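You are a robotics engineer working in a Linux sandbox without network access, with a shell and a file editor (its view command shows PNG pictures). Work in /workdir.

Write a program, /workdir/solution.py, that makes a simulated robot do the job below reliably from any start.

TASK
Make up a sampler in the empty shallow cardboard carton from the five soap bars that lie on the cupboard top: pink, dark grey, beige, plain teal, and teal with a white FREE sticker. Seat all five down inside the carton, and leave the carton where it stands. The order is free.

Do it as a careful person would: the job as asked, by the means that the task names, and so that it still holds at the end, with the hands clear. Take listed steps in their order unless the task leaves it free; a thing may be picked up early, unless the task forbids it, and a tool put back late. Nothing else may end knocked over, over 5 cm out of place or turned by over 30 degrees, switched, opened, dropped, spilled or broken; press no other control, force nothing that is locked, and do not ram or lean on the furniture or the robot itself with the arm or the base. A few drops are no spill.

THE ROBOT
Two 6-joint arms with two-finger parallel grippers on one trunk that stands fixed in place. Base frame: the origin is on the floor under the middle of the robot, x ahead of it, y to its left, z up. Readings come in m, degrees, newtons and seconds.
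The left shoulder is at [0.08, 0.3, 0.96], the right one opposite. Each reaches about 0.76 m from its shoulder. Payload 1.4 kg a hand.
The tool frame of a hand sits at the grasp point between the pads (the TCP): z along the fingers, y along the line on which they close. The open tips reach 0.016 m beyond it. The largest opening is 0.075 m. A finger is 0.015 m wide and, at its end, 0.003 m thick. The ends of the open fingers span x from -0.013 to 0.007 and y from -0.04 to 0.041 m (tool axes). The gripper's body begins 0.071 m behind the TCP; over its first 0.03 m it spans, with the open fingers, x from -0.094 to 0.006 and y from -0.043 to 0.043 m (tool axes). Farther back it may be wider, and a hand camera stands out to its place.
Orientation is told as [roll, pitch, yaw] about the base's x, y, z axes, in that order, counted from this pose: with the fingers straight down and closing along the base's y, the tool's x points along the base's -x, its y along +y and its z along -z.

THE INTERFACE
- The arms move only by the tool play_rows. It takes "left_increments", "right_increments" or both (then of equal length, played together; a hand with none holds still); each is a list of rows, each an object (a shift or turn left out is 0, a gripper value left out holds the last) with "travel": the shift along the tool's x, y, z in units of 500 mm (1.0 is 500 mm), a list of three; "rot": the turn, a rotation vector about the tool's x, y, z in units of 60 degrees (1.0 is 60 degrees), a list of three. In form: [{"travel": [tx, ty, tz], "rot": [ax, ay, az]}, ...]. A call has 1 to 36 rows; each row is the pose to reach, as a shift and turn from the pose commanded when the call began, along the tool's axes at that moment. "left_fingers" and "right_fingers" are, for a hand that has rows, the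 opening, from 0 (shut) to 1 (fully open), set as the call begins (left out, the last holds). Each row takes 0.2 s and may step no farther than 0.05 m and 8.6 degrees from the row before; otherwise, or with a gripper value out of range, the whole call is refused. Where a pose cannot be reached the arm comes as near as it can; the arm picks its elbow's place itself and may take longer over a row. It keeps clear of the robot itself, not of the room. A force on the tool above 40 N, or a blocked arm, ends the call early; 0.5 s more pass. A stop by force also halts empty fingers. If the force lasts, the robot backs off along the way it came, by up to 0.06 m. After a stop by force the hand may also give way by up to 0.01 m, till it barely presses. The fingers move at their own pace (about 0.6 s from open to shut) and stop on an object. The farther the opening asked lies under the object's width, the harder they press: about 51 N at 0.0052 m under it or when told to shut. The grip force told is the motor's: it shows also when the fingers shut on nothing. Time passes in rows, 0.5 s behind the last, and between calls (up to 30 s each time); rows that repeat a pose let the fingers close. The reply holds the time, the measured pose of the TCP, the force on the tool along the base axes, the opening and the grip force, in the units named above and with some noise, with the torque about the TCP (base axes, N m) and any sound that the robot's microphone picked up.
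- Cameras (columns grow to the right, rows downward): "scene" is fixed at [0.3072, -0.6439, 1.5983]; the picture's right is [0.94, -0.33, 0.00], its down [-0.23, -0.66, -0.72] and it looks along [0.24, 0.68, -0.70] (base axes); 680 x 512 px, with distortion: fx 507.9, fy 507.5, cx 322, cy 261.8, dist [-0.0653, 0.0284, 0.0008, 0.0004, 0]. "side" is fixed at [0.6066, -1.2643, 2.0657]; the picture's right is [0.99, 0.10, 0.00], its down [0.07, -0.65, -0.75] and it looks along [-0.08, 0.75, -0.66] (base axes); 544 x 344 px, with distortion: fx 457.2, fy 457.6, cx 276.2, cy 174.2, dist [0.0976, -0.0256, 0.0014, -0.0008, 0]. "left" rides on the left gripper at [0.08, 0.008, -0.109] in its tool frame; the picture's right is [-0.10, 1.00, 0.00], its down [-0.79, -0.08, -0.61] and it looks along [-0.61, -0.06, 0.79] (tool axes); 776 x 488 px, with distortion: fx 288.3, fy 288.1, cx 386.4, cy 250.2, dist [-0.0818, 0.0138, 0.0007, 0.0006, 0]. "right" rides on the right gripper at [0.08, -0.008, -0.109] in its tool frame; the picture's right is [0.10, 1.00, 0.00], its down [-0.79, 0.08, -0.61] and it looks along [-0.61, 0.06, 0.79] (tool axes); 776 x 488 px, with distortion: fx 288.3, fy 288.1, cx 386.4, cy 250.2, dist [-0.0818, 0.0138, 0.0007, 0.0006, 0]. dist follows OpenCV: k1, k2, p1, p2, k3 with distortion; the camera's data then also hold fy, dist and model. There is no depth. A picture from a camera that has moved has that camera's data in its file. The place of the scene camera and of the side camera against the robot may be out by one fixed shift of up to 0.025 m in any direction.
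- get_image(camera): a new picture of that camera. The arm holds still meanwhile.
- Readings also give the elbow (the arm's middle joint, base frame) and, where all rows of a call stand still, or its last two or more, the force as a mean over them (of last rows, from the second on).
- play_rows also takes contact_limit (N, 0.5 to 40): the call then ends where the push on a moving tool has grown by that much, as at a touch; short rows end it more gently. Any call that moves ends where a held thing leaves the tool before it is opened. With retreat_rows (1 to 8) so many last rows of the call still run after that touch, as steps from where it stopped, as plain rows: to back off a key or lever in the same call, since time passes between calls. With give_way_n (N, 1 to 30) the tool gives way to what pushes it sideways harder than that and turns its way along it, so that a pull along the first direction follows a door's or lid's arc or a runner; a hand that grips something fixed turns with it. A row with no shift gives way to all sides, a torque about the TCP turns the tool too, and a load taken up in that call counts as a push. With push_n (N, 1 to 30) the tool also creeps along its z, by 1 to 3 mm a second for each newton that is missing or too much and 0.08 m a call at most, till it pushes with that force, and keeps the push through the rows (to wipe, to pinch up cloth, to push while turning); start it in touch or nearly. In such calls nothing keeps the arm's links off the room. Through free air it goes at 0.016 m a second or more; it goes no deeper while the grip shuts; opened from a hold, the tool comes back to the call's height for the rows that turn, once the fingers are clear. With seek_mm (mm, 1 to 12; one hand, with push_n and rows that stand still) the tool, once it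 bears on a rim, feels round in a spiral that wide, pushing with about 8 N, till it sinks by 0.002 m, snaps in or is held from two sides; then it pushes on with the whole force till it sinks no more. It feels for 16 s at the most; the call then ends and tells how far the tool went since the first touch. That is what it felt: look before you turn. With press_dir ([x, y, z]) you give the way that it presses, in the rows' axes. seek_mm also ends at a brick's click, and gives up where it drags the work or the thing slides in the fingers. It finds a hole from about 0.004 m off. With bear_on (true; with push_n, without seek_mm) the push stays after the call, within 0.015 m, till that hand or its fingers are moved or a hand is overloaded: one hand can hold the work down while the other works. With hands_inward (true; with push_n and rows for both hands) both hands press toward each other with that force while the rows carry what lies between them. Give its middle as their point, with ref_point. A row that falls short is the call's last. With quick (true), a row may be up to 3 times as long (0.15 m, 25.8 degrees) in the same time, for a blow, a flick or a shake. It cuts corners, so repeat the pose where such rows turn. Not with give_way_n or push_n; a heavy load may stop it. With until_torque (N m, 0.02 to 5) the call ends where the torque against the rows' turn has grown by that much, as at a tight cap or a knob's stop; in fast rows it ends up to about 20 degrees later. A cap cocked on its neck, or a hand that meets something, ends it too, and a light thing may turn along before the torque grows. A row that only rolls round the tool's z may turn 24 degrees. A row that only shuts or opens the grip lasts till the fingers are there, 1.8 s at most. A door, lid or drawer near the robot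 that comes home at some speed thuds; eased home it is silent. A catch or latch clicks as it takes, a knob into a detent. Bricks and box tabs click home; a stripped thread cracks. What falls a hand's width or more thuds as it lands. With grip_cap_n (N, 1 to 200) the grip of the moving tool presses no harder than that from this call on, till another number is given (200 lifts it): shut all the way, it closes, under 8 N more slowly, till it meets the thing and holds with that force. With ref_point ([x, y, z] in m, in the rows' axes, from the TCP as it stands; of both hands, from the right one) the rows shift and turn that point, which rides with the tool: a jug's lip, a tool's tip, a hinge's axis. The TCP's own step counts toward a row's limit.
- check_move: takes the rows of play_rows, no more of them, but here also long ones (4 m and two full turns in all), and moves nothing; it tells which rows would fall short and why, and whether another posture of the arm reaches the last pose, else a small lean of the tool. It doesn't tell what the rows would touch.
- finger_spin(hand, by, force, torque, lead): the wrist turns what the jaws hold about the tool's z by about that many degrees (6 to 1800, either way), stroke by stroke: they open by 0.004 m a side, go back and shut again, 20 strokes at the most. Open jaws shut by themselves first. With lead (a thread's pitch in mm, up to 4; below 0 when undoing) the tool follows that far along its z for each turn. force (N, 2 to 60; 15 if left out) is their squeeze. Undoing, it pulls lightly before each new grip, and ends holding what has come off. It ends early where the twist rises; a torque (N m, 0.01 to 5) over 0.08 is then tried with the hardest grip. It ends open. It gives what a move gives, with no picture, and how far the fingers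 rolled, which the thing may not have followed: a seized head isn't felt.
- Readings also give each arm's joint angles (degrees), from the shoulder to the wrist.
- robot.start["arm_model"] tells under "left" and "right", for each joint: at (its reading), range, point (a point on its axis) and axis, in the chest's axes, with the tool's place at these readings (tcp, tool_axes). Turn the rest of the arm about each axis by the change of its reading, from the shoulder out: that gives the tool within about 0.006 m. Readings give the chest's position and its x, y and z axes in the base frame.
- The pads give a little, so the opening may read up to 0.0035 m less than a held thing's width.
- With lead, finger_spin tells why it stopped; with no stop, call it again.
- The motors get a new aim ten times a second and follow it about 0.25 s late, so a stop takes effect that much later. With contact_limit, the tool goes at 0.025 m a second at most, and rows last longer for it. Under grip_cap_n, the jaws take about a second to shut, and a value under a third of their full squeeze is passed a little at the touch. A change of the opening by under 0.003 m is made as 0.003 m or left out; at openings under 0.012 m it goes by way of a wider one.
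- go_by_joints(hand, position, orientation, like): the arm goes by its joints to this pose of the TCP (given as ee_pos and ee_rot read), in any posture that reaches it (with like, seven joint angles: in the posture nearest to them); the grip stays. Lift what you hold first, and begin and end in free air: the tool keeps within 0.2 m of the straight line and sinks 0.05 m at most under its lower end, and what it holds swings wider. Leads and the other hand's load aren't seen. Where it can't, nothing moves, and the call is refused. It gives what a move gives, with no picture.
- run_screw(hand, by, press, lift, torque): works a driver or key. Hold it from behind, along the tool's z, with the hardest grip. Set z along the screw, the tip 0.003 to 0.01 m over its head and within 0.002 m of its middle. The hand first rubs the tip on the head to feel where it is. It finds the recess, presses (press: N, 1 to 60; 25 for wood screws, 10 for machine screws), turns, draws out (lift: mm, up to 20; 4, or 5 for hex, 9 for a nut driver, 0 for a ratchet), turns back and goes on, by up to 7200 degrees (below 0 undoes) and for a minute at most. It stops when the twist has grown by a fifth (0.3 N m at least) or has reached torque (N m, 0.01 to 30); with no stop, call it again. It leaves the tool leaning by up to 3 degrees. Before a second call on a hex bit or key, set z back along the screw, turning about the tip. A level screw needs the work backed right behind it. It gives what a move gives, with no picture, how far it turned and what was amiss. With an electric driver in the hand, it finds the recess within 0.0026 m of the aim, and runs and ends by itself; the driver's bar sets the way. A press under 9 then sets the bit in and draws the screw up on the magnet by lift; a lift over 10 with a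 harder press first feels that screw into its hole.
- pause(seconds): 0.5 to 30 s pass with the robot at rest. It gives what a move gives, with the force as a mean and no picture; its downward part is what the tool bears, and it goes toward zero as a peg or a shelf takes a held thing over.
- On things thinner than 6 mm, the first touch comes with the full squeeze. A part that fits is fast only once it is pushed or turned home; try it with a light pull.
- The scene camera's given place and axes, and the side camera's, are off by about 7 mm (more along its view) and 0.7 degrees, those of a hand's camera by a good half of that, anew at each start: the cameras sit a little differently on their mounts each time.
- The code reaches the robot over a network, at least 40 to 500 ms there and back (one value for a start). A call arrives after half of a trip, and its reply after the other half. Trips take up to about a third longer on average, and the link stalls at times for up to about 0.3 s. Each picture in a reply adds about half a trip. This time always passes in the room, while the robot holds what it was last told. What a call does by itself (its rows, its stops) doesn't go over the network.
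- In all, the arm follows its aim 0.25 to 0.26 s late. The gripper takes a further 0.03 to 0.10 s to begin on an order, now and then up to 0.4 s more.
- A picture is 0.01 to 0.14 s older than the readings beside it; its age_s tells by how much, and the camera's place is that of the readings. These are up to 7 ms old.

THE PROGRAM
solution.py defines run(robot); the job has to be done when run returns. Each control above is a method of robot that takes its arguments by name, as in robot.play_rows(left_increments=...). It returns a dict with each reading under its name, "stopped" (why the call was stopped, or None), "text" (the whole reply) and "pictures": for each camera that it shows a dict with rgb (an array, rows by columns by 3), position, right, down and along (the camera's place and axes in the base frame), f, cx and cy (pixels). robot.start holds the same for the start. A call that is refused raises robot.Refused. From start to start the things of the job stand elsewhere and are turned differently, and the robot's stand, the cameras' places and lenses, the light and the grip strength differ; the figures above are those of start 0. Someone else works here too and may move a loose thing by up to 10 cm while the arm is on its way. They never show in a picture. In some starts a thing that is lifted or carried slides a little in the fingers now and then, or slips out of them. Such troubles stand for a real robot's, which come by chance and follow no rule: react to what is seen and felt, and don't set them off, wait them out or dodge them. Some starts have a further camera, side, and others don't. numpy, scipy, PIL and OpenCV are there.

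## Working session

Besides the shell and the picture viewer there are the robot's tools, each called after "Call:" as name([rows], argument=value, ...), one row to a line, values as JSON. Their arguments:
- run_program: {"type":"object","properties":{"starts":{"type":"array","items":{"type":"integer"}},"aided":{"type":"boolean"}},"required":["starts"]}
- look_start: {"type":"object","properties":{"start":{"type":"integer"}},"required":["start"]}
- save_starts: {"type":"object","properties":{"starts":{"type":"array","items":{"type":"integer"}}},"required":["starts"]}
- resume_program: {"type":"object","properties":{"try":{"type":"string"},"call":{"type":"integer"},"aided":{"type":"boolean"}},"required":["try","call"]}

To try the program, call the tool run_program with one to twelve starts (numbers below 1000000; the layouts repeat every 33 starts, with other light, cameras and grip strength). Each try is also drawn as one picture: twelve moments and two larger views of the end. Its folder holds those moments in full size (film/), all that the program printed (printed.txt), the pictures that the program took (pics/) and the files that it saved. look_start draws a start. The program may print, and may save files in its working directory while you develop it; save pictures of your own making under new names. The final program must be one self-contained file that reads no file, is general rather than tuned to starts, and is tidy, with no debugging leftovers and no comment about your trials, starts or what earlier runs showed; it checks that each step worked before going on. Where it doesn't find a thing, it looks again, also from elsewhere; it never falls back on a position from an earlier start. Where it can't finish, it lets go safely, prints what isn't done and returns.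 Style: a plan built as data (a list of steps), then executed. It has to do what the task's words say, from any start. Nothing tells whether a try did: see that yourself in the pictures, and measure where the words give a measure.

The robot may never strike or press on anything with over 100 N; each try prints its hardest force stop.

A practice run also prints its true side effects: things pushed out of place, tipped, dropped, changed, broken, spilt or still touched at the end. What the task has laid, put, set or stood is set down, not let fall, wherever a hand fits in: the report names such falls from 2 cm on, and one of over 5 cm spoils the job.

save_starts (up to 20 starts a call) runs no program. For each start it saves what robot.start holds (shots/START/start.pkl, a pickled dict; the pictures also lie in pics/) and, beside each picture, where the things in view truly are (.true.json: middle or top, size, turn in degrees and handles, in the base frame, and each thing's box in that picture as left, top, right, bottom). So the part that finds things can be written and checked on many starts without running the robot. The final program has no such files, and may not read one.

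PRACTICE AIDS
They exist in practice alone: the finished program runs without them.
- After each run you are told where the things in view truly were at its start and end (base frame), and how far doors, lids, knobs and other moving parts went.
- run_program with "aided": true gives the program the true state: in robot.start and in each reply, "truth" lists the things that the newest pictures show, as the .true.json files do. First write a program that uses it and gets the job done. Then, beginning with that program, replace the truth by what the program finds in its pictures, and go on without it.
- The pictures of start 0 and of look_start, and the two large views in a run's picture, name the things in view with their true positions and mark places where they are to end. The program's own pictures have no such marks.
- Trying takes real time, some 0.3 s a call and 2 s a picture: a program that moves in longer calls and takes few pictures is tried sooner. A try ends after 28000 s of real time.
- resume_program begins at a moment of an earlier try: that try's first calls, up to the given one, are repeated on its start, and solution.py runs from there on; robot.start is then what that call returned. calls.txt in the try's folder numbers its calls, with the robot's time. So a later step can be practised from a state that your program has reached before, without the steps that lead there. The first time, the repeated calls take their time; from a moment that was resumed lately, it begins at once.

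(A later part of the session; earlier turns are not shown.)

Call:
run_program(starts=[49,2,10,11], aided=true)

```text
start 49: the program ran to its end; ended at 949 s after 420 calls; force stops 0; side effects: none; picture: runs/019_start49/film.png
truly, at the start (base frame, m): soap bar middle [0.535, 0.272, 0.87], turned -156.0 degrees; soap carton middle [0.629, 0.046, 0.891], turned -47.0 degrees; soap bar middle [0.654, -0.289, 0.87], turned 32.0 degrees; soap bar middle [0.523, 0.391, 0.87], turned 5.0 degrees; soap bar middle [0.685, 0.27, 0.87], turned 137.0 degrees; stickered soap bar middle [0.505, -0.267, 0.87], turned -105.0 degrees; right cupboard door middle [0.431, -0.374, 0.67], turned to 0.0 degrees (shut 0.0, open 108.0); kitchen scale tare button middle [0.514, -0.515, 0.879], slid to -0.0 (shut 0.0, open 0.002); left cupboard door middle [0.431, 0.174, 0.67], turned to 0.0 degrees (shut 0.0, open 108.0); kitchen scale middle [0.6, -0.46, 0.869], turned -90.0 degrees; rubber stamp middle [0.802, -0.3, 0.899], turned -90.0 degrees
truly, at the end (base frame, m): soap bar middle [0.687, -0.019, 0.874], turned -138.0 degrees; soap carton middle [0.629, 0.046, 0.891], turned -47.0 degrees; soap bar middle [0.592, 0.088, 0.895], turned 43.0 degrees; soap bar middle [0.649, 0.035, 0.874], turned 42.0 degrees; soap bar middle [0.669, 0.005, 0.895], turned -166.0 degrees; stickered soap bar middle [0.593, 0.09, 0.874], turned -137.0 degrees; kitchen scale tare button middle [0.514, -0.515, 0.879], slid to -0.0 (shut 0.0, open 0.002); kitchen scale middle [0.6, -0.46, 0.869], turned -90.0 degrees
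truly, parts that move: right cupboard door turns from 0 (shut) to 108 (open) degrees: 0 at the start, 0 to 0 on the way, 0 at the end; kitchen scale tare button slides from 0 (shut) to 2 (open) mm: -0 at the start, -0 to -0 on the way, -0 at the end; left cupboard door turns from 0 (shut) to 108 (open) degrees: 0 at the start, 0 to 0 on the way, 0 at the end
Planning anew: the left arm was stopped: stopped in row 6 (left hand): the held thing left the tool; the commanded pose is now the measured one.
Planning anew: the dark grey bar did not slide.
Planning anew: the carton is not where it was.
All five bars are seated in the carton.

start 2: the program ran to its end; ended at 390 s after 203 calls; force stops 0; side effects: none; picture: runs/019_start2/film.png
truly, at the start (base frame, m): soap bar middle [0.443, 0.165, 0.87], turned 160.0 degrees; soap carton middle [0.45, -0.04, 0.891], turned -90.0 degrees; soap bar middle [0.485, -0.386, 0.87], turned -95.0 degrees; soap bar middle [0.438, 0.267, 0.87], turned 3.0 degrees; soap bar middle [0.672, 0.14, 0.87], turned 59.0 degrees; stickered soap bar middle [0.389, -0.237, 0.87], turned 166.0 degrees; right cupboard door middle [0.331, -0.474, 0.67], turned to 0.0 degrees (shut 0.0, open 108.0); left cupboard door middle [0.331, 0.074, 0.67], turned to 0.0 degrees (shut 0.0, open 108.0); kitchen scale middle [0.5, -0.56, 0.869], turned -90.0 degrees; kitchen scale tare button middle [0.414, -0.615, 0.879], slid to -0.0 (shut 0.0, open 0.002); rubber stamp middle [0.702, -0.4, 0.899], turned -90.0 degrees
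truly, at the end (base frame, m): soap bar middle [0.459, -0.041, 0.874], turned 180.0 degrees; soap carton middle [0.45, -0.04, 0.891], turned -90.0 degrees; soap bar middle [0.452, -0.123, 0.874], turned 1.0 degrees; soap bar middle [0.458, 0.043, 0.874], turned 0.0 degrees; soap bar middle [0.449, 0.023, 0.895], turned 15.0 degrees; stickered soap bar middle [0.449, -0.092, 0.895], turned 105.0 degrees; kitchen scale tare button middle [0.414, -0.615, 0.879], slid to -0.0 (shut 0.0, open 0.002); kitchen scale middle [0.5, -0.56, 0.869], turned -90.0 degrees; right cupboard door middle [0.331, -0.474, 0.67], turned to 0.0 degrees (shut 0.0, open 108.0)
truly, parts that move: right cupboard door turns from 0 (shut) to 108 (open) degrees: 0 at the start, 0 to 0 on the way, 0 at the end; left cupboard door turns from 0 (shut) to 108 (open) degrees: 0 at the start, 0 to 0 on the way, 0 at the end; kitchen scale tare button slides from 0 (shut) to 2 (open) mm: -0 at the start, -0 to -0 on the way, -0 at the end
All five bars are seated in the carton.

start 10: the program ran to its end; ended at 535 s after 283 calls; force stops 0; side effects: none; picture: runs/019_start10/film.png
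truly, at the start (base frame, m): soap bar middle [0.47, 0.27, 0.87], turned 0.0 degrees; soap carton middle [0.504, 0.089, 0.891], turned 151.0 degrees; soap bar middle [0.428, -0.273, 0.87], turned -101.0 degrees; soap bar middle [0.474, 0.366, 0.87], turned -170.0 degrees; soap bar middle [0.692, 0.328, 0.87], turned -171.0 degrees; stickered soap bar middle [0.46, -0.106, 0.87], turned -6.0 degrees; right cupboard door middle [0.381, -0.374, 0.67], turned to 0.0 degrees (shut 0.0, open 108.0); kitchen scale tare button middle [0.464, -0.515, 0.879], slid to -0.0 (shut 0.0, open 0.002); kitchen scale middle [0.55, -0.46, 0.869], turned -90.0 degrees; rubber stamp middle [0.752, -0.3, 0.899], turned -90.0 degrees
truly, at the end (base frame, m): soap bar middle [0.439, 0.115, 0.874], turned 61.0 degrees; soap carton middle [0.504, 0.089, 0.891], turned 151.0 degrees; soap bar middle [0.513, 0.095, 0.874], turned -119.0 degrees; soap bar middle [0.582, 0.049, 0.874], turned -119.0 degrees; soap bar middle [0.559, 0.076, 0.895], turned 151.0 degrees; stickered soap bar middle [0.45, 0.119, 0.895], turned 47.0 degrees; kitchen scale tare button middle [0.464, -0.515, 0.879], slid to -0.0 (shut 0.0, open 0.002); kitchen scale middle [0.55, -0.46, 0.869], turned -90.0 degrees; right cupboard door middle [0.381, -0.374, 0.67], turned to 0.0 degrees (shut 0.0, open 108.0)
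truly, parts that move: right cupboard door turns from 0 (shut) to 108 (open) degrees: 0 at the start, 0 to 0 on the way, 0 at the end; kitchen scale tare button slides from 0 (shut) to 2 (open) mm: -0 at the start, -0 to -0 on the way, -0 at the end; left cupboard door turns from 0 (shut) to 108 (open) degrees: 0 at the start, 0 to 0 on the way, 0 at the end
Planning anew: the left hand did not get down to its place.
Planning anew: the left arm was stopped: stopped in row 4 (left hand): the held thing left the tool; the commanded pose is now the measured one.
All five bars are seated in the carton.

start 11: the program ran to its end; ended at 542 s after 296 calls; force stops 0; side effects: none; picture: runs/019_start11/film.png
truly, at the start (base frame, m): soap bar middle [0.457, 0.222, 0.87], turned -37.0 degrees; soap carton middle [0.536, 0.031, 0.891], turned 179.0 degrees; soap bar middle [0.53, -0.332, 0.87], turned 130.0 degrees; soap bar middle [0.454, 0.37, 0.87], turned -177.0 degrees; soap bar middle [0.74, 0.231, 0.87], turned 25.0 degrees; stickered soap bar middle [0.441, -0.192, 0.87], turned -144.0 degrees; right cupboard door middle [0.381, -0.424, 0.67], turned to 0.0 degrees (shut 0.0, open 108.0); kitchen scale middle [0.55, -0.51, 0.869], turned -90.0 degrees; kitchen scale tare button middle [0.464, -0.565, 0.879], slid to -0.0 (shut 0.0, open 0.002); left cupboard door middle [0.381, 0.124, 0.67], turned to 0.0 degrees (shut 0.0, open 108.0); rubber stamp middle [0.752, -0.35, 0.899], turned -90.0 degrees
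truly, at the end (base frame, m): soap bar middle [0.552, 0.038, 0.874], turned -90.0 degrees; soap carton middle [0.536, 0.031, 0.891], turned 179.0 degrees; soap bar middle [0.464, 0.032, 0.874], turned -76.0 degrees; soap bar middle [0.624, 0.021, 0.874], turned 89.0 degrees; soap bar middle [0.471, 0.023, 0.895], turned -90.0 degrees; stickered soap bar middle [0.58, 0.032, 0.895], turned -167.0 degrees; kitchen scale tare button middle [0.464, -0.565, 0.879], slid to -0.0 (shut 0.0, open 0.002); kitchen scale middle [0.55, -0.51, 0.869], turned -90.0 degrees; right cupboard door middle [0.381, -0.424, 0.67], turned to 0.0 degrees (shut 0.0, open 108.0)
truly, parts that move: right cupboard door turns from 0 (shut) to 108 (open) degrees: 0 at the start, 0 to 0 on the way, 0 at the end; kitchen scale tare button slides from 0 (shut) to 2 (open) mm: -0 at the start, -0 to -0 on the way, -0 at the end; left cupboard door turns from 0 (shut) to 108 (open) degrees: 0 at the start, 0 to 0 on the way, 0 at the end
Planning anew: the right arm was stopped: stopped in row 5 (right hand): the held thing left the tool; the commanded pose is now the measured one.
Planning anew: the left arm was stopped: stopped in row 3 (left hand): the held thing left the tool; the commanded pose is now the measured one.
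Planning anew: the plain teal bar did not slide.
All five bars are seated in the carton.
```

```bash
cd /workdir/runs; for s in 49 10 11; do echo == $s; grep -v "^  look" 019_start$s/log.txt | cut -c1-200; done
```

```text
== 49
SURVEY #28 39s tpbc bc tpbc tc tpbc stpc sd s sdc dc sd spdc s(509,-272,871|-106) t(693,265,871|137) p(543,268,870|-157) d(657,-294,871|31) b(531,386,871|5) c(636,41,890|133)
PLAN #28 39s c:pin:L(46,0)>0(53,0,90) s:pin:L([-20,22],[27,-29])>0(13,0,90) s:pin:L([-20,22],[27,-29])>0(-27,-0,90) s:pin:L([-20,22],[27,-29])>0(-67,-0,90) s:pin:L([-20,22],[13,-14])>0(-87,-0,90) c:be
STEP #28 t=116 c:pin:L(46,0)>0(53,0,90)
  down #43 cost 0.0 lean 46 slack 0.95 1,-1,0 1,1,2 0,0,0 F [-1.4  1.   1.5]
  up w 0.0605 -7,1,-9 -2,1,2 
  down #57 cost 0.3 lean 46 slack 0.12 1,0,0 0,1,3 3,1,-3 -1,-1,1 F [ 2.6 -1.4 -0.2]
  release aim (53,-1,-16|90) believed (52,1,-11|90 tilt7)
  up w 0.0664 1,-1,8 0,1,-3 
  done True (54,0,-14|90) carton (635,40,890|133)
STEP #62 t=180 s:pin:L([-20,22],[27,-29])>0(13,0,90)
  down #73 cost 2.3 lean 30 slack 0.18 1,0,2 0,0,1 1,0,2 1,0,-2 0,1,-1 -1,0,0 F [-0.8  0.4 -1.2]
  up w 0.0000 2,-1,4 -1,-1,3 0,0,-2 | stroke -1,1,3 0,0,4 1,0,-5 0,0,-4
  done False (15,2,-15|83) carton (635,39,889|133)
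PLAN #84 23s s:pin:L([-20,23],[23,-32])>0(-24,2,90) s:pin:L([-20,22],[27,-29])>0(-64,2,90) s:pin:L([-20,22],[13,-14])>0(-84,2,90) c:bei:L(46,0)>0(53,0,90) s:bei:L([-20,22],[27,-29])>0(13,-0,90) s:bei:
STEP #84 t=230 s:pin:L([-20,23],[23,-32])>0(-24,2,90)
  down #94 cost 0.9 lean 35 slack 0.34 -1,-1,3 -1,1,-4 -1,0,-1 0,0,-4 0,-1,-3 2,0,5 F [ 6.9 -2.2  0.2]
  up w 0.0000 -5,0,-17 1,-1,4 | stroke 1,0,7 3,0,6 2,1,2
  done False (-27,5,-16|84) carton (635,39,889|133)
PLAN #102 23s s:pin:L([-25,19],[31,-24])>0(-66,-2,86) s:pin:L([-21,22],[12,-15])>0(-86,-2,89) c:bei:L(46,0)>0(53,-0,90) s:bei:L([-20,22],[27,-29])>0(13,-0,90) s:bei:L([-20,22],[20,-22])>0(-17,-0,90) c
STEP #102 t=289 s:pin:L([-25,19],[31,-24])>0(-66,-2,86)
  down #112 cost 0.9 lean 38 slack 0.50 -2,0,0 0,0,-1 -1,1,2 -2,0,-2 1,0,-2 -1,0,-3 F [-1.5  0.1 -1.9]
  up w 0.0000 1,-1,0 1,1,-1 1,0,3 | stroke 3,0,9 3,1,2 -3,-1,-3 -1,2,-3
  done False (-66,3,-15|85) carton (635,39,889|133)
PLAN #122 29s s:pin:L([-23,20],[12,-15])>0(-85,1,91) c:bei:L(46,0)>0(53,0,90) s:bei:L([-20,22],[27,-29])>0(13,0,90) s:bei:L([-20,22],[20,-22])>0(-17,0,90) c:sti:R(46,18)>0(58,0,90) c:pla:L(46,35)>1(-5
STEP #122 t=356 s:pin:L([-23,20],[12,-15])>0(-85,1,91)
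  down #131 cost 0.9 lean 47 slack 0.57 0,-1,3 1,1,2 -1,-1,-1 0,1,0 F [-0.5 -0.5  2.3]
  up w 0.0000 0,0,-4 2,-1,9 -1,1,-10 2,0,6 | stroke -1,1,-3 1,0,2
  done True (-88,4,-15|89) carton (635,39,889|133)
STEP #140 t=394 c:bei:L(46,0)>0(53,0,90)
  down #149 cost 0.0 lean 46 slack 0.92 1,0,0 0,0,-1 0,1,0 F [-2.7 -1.1  2.1]
  up w 0.0605 -4,0,-5 -1,0,-2 
  TROUBLE #153 Trouble the left arm was stopped: stopped in row 6 (left hand): the held thing left the tool; the commanded pose is no w 0.0000
SURVEY #180 21s pbtc pbc btc ptc pbtc psbtc psdc ps sdc pdc pstd psbd p(690,-28,874|-139) s(507,-274,870|-106) b(560,323,871|14) t(691,262,870|136) d(656,-297,871|31) c(634,38,889|133)
PLAN #180 21s c:bei:L(37,0)>0(47,-7,90) s:bei:L([-16,26],[18,-35])>0(8,0,95) s:bei:L([-20,22],[22,-20])>0(-22,0,90) c:sti:R(46,18)>0(58,-0,90) c:pla:L(46,35)>1(-52,-0,60) s:dar:R([-54,-21],[11,27])>T(
STEP #180 t=500 c:bei:L(37,0)>0(47,-7,90)
  down #191 cost 0.0 lean 37 slack 1.07 0,1,0 0,0,2 0,0,0 F [-0.7 -0.1  1.8]
  up w 0.0605 -6,-1,-10 0,1,2 
  down #206 cost 0.5 lean 39 slack 0.23 0,3,-3 -2,-1,1 1,-1,3 1,-1,2 1,0,2 1,-1,2 F [ 4.3 -2.9  2.6]
  release aim (46,-6,-17|90) believed (46,-7,-6|-90 tilt14)
  up w 0.0672 2,0,2 -1,0,0 
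  done True (45,-9,-15|-90) carton (633,38,889|133)
STEP #211 t=554 s:bei:L([-16,26],[18,-35])>0(8,0,95)
  down #221 cost 1.9 lean 25 slack 0.15 -1,2,-3 1,-2,0 -1,1,1 -1,1,-2 0,0,-5 1,-1,7 F [ 0.1 -0.9 -1.8]
  up w 0.0000 3,-2,4 -1,1,0 2,0,1 | stroke -3,2,3 2,0,0 -1,0,-4 0,1,-5
  done False (8,-5,-14|-90) carton (633,37,889|133)
PLAN #231 16s s:bei:L([-20,22],[20,-22])>0(-22,-5,90) c:sti:R(46,18)>0(58,0,90) c:pla:L(46,35)>1(-52,0,60) s:dar:R([-54,-21],[11,27])>T(-258,188,69) c:dar:R(46,18)>1(65,0,90) 
STEP #231 t=597 s:bei:L([-20,22],[20,-22])>0(-22,-5,90)
  down #242 cost 0.7 lean 35 slack 0.38 0,0,-1 1,-1,3 0,0,1 0,0,4 1,0,-2 0,0,1 F [-4.2  2.1  0. ]
  up w 0.0000 2,-2,-2 1,1,-2 0,0,1 | stroke -1,1,-2 -1,-1,-1 0,1,0
  done True (-20,-4,-14|-91) carton (633,37,889|133)
STEP #251 t=622 c:sti:R(46,18)>0(58,0,90)
  down #261 cost 0.2 lean 46 slack 0.49 0,-1,0 1,1,5 0,-1,0 F [0.5 0.5 2.3]
  up w 0.0605 -4,-1,-6 1,-2,-1 
  down #277 cost 0.3 lean 46 slack 0.22 1,0,1 1,1,9 -1,1,0 3,1,5 3,3,5 3,2,5 F [-3.7 -1.9  1.1]
  release aim (58,-1,-15|90) believed (58,-4,-10|90)
  up w 0.0664 -2,0,-6 2,-1,4 
  done True (58,-2,-15|90) carton (633,38,889|133)
STEP #282 t=675 c:pla:L(46,35)>1(-52,0,60)
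  down #294 cost 0.4 lean 46 slack 0.23 -2,0,-4 0,0,3 -1,0,-3 0,0,-2 0,0,-3 F [5.6 1.  1.6]
  up w 0.0605 -5,1,-9 0,2,2 
  down #307 cost 0.9 lean 51 slack 0.23 1,1,1 -1,0,0 2,-1,1 0,-1,0 F [ 3.5 -3.4  0.2]
  release aim (-52,-0,5|60) believed (-52,0,18|61 tilt18)
  up w 0.0666 4,-2,11 0,1,-1 
  done False (-56,-2,5|62) carton (633,37,889|133)
PLAN #312 14s s:dar:R([-54,-21],[11,27])>T(-258,188,69) c:dar:R(46,35)>1(56,-7,90) 
STEP #312 t=736 s:dar:R([-54,-21],[11,27])>T(-258,188,69)
  down #322 cost 0.4 lean 25 slack 0.41 -1,1,-2 1,0,6 0,-1,-2 0,0,-4 -1,0,-1 F [-4.5  0.2 -1.7]
  up w 0.0000 0,2,-4 0,-1,1 0,0,1 | stroke -2,0,2 2,-1,2 0,-2,2
  TROUBLE #331 Outdated the dark grey bar did not slide w 0.0748
PLAN #333 1s c:dar:R(46,35)>1(56,-7,90) 
STEP #333 t=773 c:dar:R(46,35)>1(56,-7,90)
  down #343 cost 0.4 lean 46 slack 0.92 0,0,0 0,1,1 -1,0,0 F [0.1 0.2 2.1]
  up w 0.0605 -7,0,-12 -1,1,1 
  down #360 cost 0.4 lean 46 slack 0.92 2,0,3 1,-1,-2 1,1,1 4,-1,5 5,1,4 5,0,4 F [ 0.6 -0.1  0.9]
  release aim (-198,245,-20|-100) believed (-201,240,-15|-100)
  up w 0.0675 -2,1,1 0,0,-1 
  TROUBLE #364 Trouble the carton is not where it was w 0.0750
SURVEY #391 20s tsdc tsc sc tsc tsc tsdc tsd t tdc tsdc tsdc tsdc t(672,-4,895|-166) s(597,81,874|-138) d(591,-271,871|30) c(633,37,889|132) p(688,-29,874|-140) b(650,25,875|42)
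PLAN #391 1s c:dar:R(46,18)>1(56,-0,90) 
STEP #391 t=881 c:dar:R(46,18)>1(56,-0,90)
  down #399 cost 0.2 lean 46 slack 0.96 0,0,-1 1,0,1 0,0,-1 F [0.2 0.8 0.8]
  up w 0.0605 -6,0,-10 -1,0,1 
  down #413 cost 0.1 lean 46 slack 0.13 0,0,-1 -1,0,-2 1,0,0 0,1,1 F [-3.6 -2.  -0.6]
  release aim (54,-0,5|90) believed (56,-0,7|-90)
  up w 0.0664 4,1,10 0,1,2 
  done True (57,1,6|-90) carton (633,37,889|132)
PLAN #418 0s  
END #420 t=931
== 10
SURVEY #28 39s tsbpc bpc tsbpc tc tbpc tscd tsd sd scd c c sbc t(697,329,870|-171) s(466,-107,871|-6) b(479,366,871|-170) p(475,270,871|0) c(510,89,890|152) d(434,-273,871|-101)
PLAN #28 24s c:bei:L(26,0)>0(-82,-7,90) c:dar:R(37,0)>0(0,-7,90) c:sti:R(37,0)>0(82,7,90) c:pla:L(46,0)>1(-52,0,120) c:pin:L(0,0)>1(62,0,105) 
STEP #28 t=99 c:bei:L(26,0)>0(-82,-7,90)
  down #38 cost 0.0 lean 26 slack 0.92 0,0,0 -1,0,0 0,0,-1 F [-0.7 -0.5  1.3]
  up w 0.0605 -4,-2,-6 -1,0,0 
  down #52 cost 0.9 lean 33 slack 0.26 1,0,1 -1,1,-4 -2,0,-3 2,-1,2 1,-1,0 F [ 4.9 -3.6 -0.4]
  release aim (-82,-7,-16|90) believed (-83,-7,-3|90 tilt21)
  up w 0.0665 6,0,4 0,-1,2 
  done False (-87,-1,-14|89) carton (509,89,890|152)
PLAN #57 8s c:dar:R(46,0)>0(-6,-7,90) c:pin:L(0,0)>0(70,7,90) c:pla:L(46,0)>1(-57,-17,0) c:sti:L(37,0)>1(62,0,75) 
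STEP #57 t=157 c:dar:R(46,0)>0(-6,-7,90)
  down #66 cost 0.0 lean 46 slack 0.41 0,0,0 -1,0,0 0,0,-1 F [ 0.7 -0.4  2. ]
  up w 0.0605 -2,0,-5 0,-1,1 
  down #79 cost 0.0 lean 43 slack 0.47 -1,-1,-2 2,1,6 0,0,2 0,1,-1 F [0.8 0.  0.9]
  release aim (-6,-8,-16|90) believed (-6,-9,-16|90)
  up w 0.0672 2,1,2 0,1,5 
  done True (-5,-9,-15|90) carton (508,89,890|151)
STEP #84 t=204 c:pin:L(0,0)>0(70,7,90)
  down #95 cost 0.0 lean 0 slack 0.21 0,1,-2 0,0,2 1,0,0 F [-2.5  0.6  0.4]
  up w 0.0604 0,0,-5 3,1,2 
  down #109 cost 0.3 lean 2 slack 0.27 1,0,0 0,0,1 -2,1,0 0,0,1 F [0.3 0.2 0.6]
  release aim (71,7,-16|90) believed (70,7,-15|-90)
  up w 0.0673 1,0,1 1,0,1 
  done True (69,8,-15|-90) carton (509,89,890|151)
STEP #114 t=251 c:pla:L(46,0)>1(-57,-17,0)
  down #126 cost 0.0 lean 46 slack 0.30 -1,-1,0 0,0,-1 0,0,-1 0,1,-2 0,0,0 F [-7.  -0.3  0.1]
  up w 0.0605 -3,1,-10 -3,0,-4 -1,-1,3 
  down #142 cost 0.0 lean 46 slack 0.94 -1,1,-5 2,0,1 -1,-1,4 5,-2,10 5,-2,8 5,-2,8 F [-4.4  2.4  2.8]
  down #152 cost 0.0 lean 46 slack 0.31 0,-1,5 2,1,1 4,0,3 4,0,9 5,1,9 5,0,8 F [0.5 0.5 3. ]
  TROUBLE #152 Trouble the left hand did not get down to its place w 0.0600
SURVEY #182 25s btdspc bdpc btspc btc btdc btdspc btdsc s sc bc bdc bdspc b(588,49,874|-120) t(703,329,870|-171) d(519,95,874|-119) s(466,-106,871|-6) p(446,115,874|62) c(510,89,890|151)
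PLAN #182 5s c:pla:L(46,18)>1(-60,0,60) c:sti:L(37,0)>1(57,-17,0) 
STEP #182 t=379 c:pla:L(46,18)>1(-60,0,60)
  down #194 cost 0.2 lean 46 slack 0.44 0,0,-3 0,0,1 0,-1,-2 -1,0,-1 F [-6.9 -0.9 -0.7]
  up w 0.0605 -7,0,-16 
  TROUBLE #197 Trouble the left arm was stopped: stopped in row 4 (left hand): the held thing left the tool; the commanded pose is no w 0.0000
SURVEY #224 22s btdscp bdcp btscp btc btdc btdscp btdsc s sc bc bdc bdscp b(589,49,874|-120) t(697,329,870|-172) d(520,95,874|-119) s(466,-107,871|-6) c(510,89,890|151) p(446,115,874|62)
PLAN #224 6s c:pla:L(37,35)>1(-57,-17,180) c:sti:L(37,0)>1(62,0,75) 
STEP #224 t=476 c:pla:L(37,35)>1(-57,-17,180)
  down #234 cost 0.4 lean 37 slack 0.26 -1,0,-5 0,0,6 0,0,-1 0,0,0 F [-8.  -0.2 -0.6]
  up w 0.0605 -7,0,-20 0,0,7 
  down #248 cost 0.2 lean 38 slack 0.93 0,0,-3 -1,0,0 0,-1,2 0,0,-1 F [-0.4  0.   1.2]
  release aim (-57,-16,6|0) believed (-57,-17,8|0 tilt3)
  up w 0.0665 6,-2,5 1,0,5 
  done True (-55,-15,6|-0) carton (510,89,890|151)
STEP #253 t=522 c:sti:L(37,0)>1(62,0,75)
  down #261 cost 0.0 lean 37 slack 0.31 0,1,-4 0,1,-1 0,0,-1 F [-3.2  3.7  0.3]
  up w 0.0605 -1,0,0 -1,2,-9 -1,1,-5 0,0,-2 
  down #276 cost 0.0 lean 37 slack 0.44 0,0,-1 1,0,0 0,-1,1 1,1,0 F [-1.3 -0.2  0.7]
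  release aim (61,-0,4|75) believed (62,0,6|-104)
  up w 0.0665 0,1,2 3,0,3 
  done True (62,-0,6|-105) carton (510,89,890|151)
PLAN #281 0s  
END #283 t=557
== 11
SURVEY #28 33s tbcp bcp cp tc tbc tsdc sdc sd sdc tc td sdbcp t(739,230,870|25) s(437,-191,871|-144) d(525,-330,870|130) b(454,371,871|-177) c(533,31,890|-1) p(456,222,871|-37)
PLAN #28 30s c:bei:L(46,0)>0(82,-7,90) c:dar:R(37,0)>0(6,0,90) c:pin:L(26,0)>0(-70,-7,90) c:sti:R(46,0)>1(18,0,75) s:pla:L([-23,-44],[-77,44])>T(147,223,168) c:pla:L(46,0)>1(-71,0,75) 
STEP #28 t=96 c:bei:L(46,0)>0(82,-7,90)
  down #38 cost 0.0 lean 46 slack 0.59 -1,1,0 1,-1,2 -1,0,1 F [ 0.8 -0.9  2.5]
  up w 0.0605 -6,0,-7 -2,-1,1 
  down #56 cost 0.7 lean 50 slack 0.31 -1,0,-4 1,1,2 0,0,0 1,-1,4 2,-1,3 2,-1,3 F [-8.3  3.2 -0.4]
  release aim (83,-8,-15|90) believed (83,-8,-2|90 tilt22)
  up w 0.0672 4,-1,0 -1,1,1 
  done False (89,-11,-17|90) carton (534,32,890|-1)
PLAN #61 11s c:sti:R(46,0)>0(6,0,90) c:pin:L(26,0)>0(-70,-7,90) c:dar:R(46,0)>1(57,-17,180) s:pla:L([-23,-44],[-78,44])>T(147,223,169) c:pla:L(46,0)>1(-71,0,75) 
STEP #61 t=164 c:sti:R(46,0)>0(6,0,90)
  down #72 cost 0.0 lean 46 slack 0.58 0,0,-1 -1,-1,0 -1,1,-1 0,0,-1 F [-0.7 -0.9  0.1]
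  up w 0.0605 -6,-1,-4 1,-1,-1 
  TROUBLE #76 Trouble the right arm was stopped: stopped in row 5 (right hand): the held thing left the tool; the commanded pose is  w 0.0000
SURVEY #103 17s bstpc bpc bpc btc btc bstdc bsdc sd sdc btc bstdc bspc b(623,22,874|89) s(469,-150,870|-138) t(740,232,870|25) d(527,-330,870|130) p(456,224,871|-37) c(535,32,890|-1)
PLAN #103 10s c:pin:L(37,0)>0(12,0,90) c:dar:R(37,0)>0(-74,-0,105) c:sti:R(37,18)>1(43,-0,15) s:pla:L([-23,-44],[-77,44])>T(147,223,168) c:pla:L(46,0)>1(-75,-7,90) 
STEP #103 t=257 c:pin:L(37,0)>0(12,0,90)
  down #114 cost 0.0 lean 37 slack 0.85 -1,0,-3 0,-1,5 0,0,-1 F [-2.9  1.3  1.5]
  up w 0.0605  
  TROUBLE #116 Trouble the left arm was stopped: stopped in row 3 (left hand): the held thing left the tool; the commanded pose is no w 0.0067
SURVEY #145 26s btscp bcp bcp btc btc btsdc bsdc sd sdc btc btdc bscp b(623,22,874|89) t(740,232,870|25) s(469,-150,870|-138) d(528,-330,870|130) c(535,32,890|-1) p(449,224,871|-37)
PLAN #145 11s c:pin:L(46,0)>0(12,7,90) c:dar:R(37,0)>0(-74,0,105) c:sti:R(37,18)>1(43,0,15) s:pla:L([-23,-44],[-77,45])>T(147,223,168) c:pla:L(46,0)>1(-75,-7,90) 
STEP #145 t=371 c:pin:L(46,0)>0(12,7,90)
  down #155 cost 0.0 lean 46 slack 0.65 0,-1,0 -1,1,0 -1,0,0 F [-0.4 -0.4  1.3]
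  up w 0.0605 -6,1,-4 1,0,-2 0,1,-1 
  down #172 cost 0.3 lean 46 slack 0.39 0,0,8 0,0,-3 -1,0,-2 3,-1,5 0,0,3 1,0,-1 F [ 6.5 -1.1  0.7]
  release aim (11,7,-16|90) believed (13,7,-15|-90 tilt4)
  up w 0.0666 0,-2,-1 2,1,2 
  done True (16,8,-15|-89) carton (535,32,890|-1)
STEP #177 t=428 c:dar:R(37,0)>0(-74,0,105)
  down #189 cost 0.0 lean 37 slack 0.88 0,1,-2 -1,-1,1 1,0,-2 0,0,-2 -1,0,0 F [-1.5  0.  -2.9]
  up w 0.0602 -1,0,-6 -2,1,0 0,0,1 
  down #204 cost 0.0 lean 37 slack 0.44 1,1,1 0,0,1 1,1,-1 1,1,1 F [ 7.1  2.4 -1.4]
  release aim (-72,-0,-16|105) believed (-73,1,-15|-75)
  up w 0.0672 2,2,2 1,0,3 
  done True (-72,1,-16|-76) carton (535,32,890|-1)
STEP #209 t=472 c:sti:R(37,18)>1(43,0,15)
  down #217 cost 0.2 lean 37 slack 0.87 -1,0,0 1,1,-1 -1,1,-1 F [-1.8 -0.8  0.2]
  up w 0.0605 -4,-2,-2 -3,-2,-4 1,1,0 
  down #233 cost 0.2 lean 39 slack 0.34 -1,0,0 1,0,0 -1,-1,0 1,1,5 2,1,1 -1,0,2 F [-3.7 -3.5 -2.4]
  release aim (44,3,4|15) believed (42,-0,9|-165 tilt3)
  up w 0.0666 6,4,9 -1,0,-4 
  done True (44,0,6|-165) carton (535,33,890|-1)
STEP #238 t=506 s:pla:L([-23,-44],[-77,45])>T(147,223,168)
  down #250 cost 1.7 lean 41 slack 0.09 -1,0,-1 -1,-1,-5 1,1,3 2,-1,3 1,0,1 -1,1,-5 F [-3.4  1.2 -0.7]
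  up w 0.0000 -1,0,0 1,-1,0 0,1,-2 | stroke 1,-2,-2 -1,0,3 -1,-1,3 -1,1,-2 0,1,-1 1,0,0
  TROUBLE #262 Outdated the plain teal bar did not slide w 0.0749
PLAN #264 1s c:pla:L(46,35)>1(-65,-7,90) 
STEP #264 t=539 c:pla:L(46,35)>1(-65,-7,90)
  down #276 cost 0.9 lean 46 slack 0.07 2,0,3 0,0,-2 -1,-1,3 2,1,-2 -1,-1,-1 F [-4.1  0.8 -0.4]
  up w 0.0605 -8,1,-19 -3,1,1 
  down #289 cost 0.1 lean 46 slack 0.62 0,0,1 2,-1,6 0,0,-1 0,1,-1 F [ 4.1 -1.3  0.4]
  release aim (-65,-7,4|90) believed (-66,-6,5|-90)
  up w 0.0666 2,-1,7 2,-2,0 
  done True (-65,-11,5|-89) carton (535,32,890|-1)
PLAN #294 0s  
END #296 t=580
```

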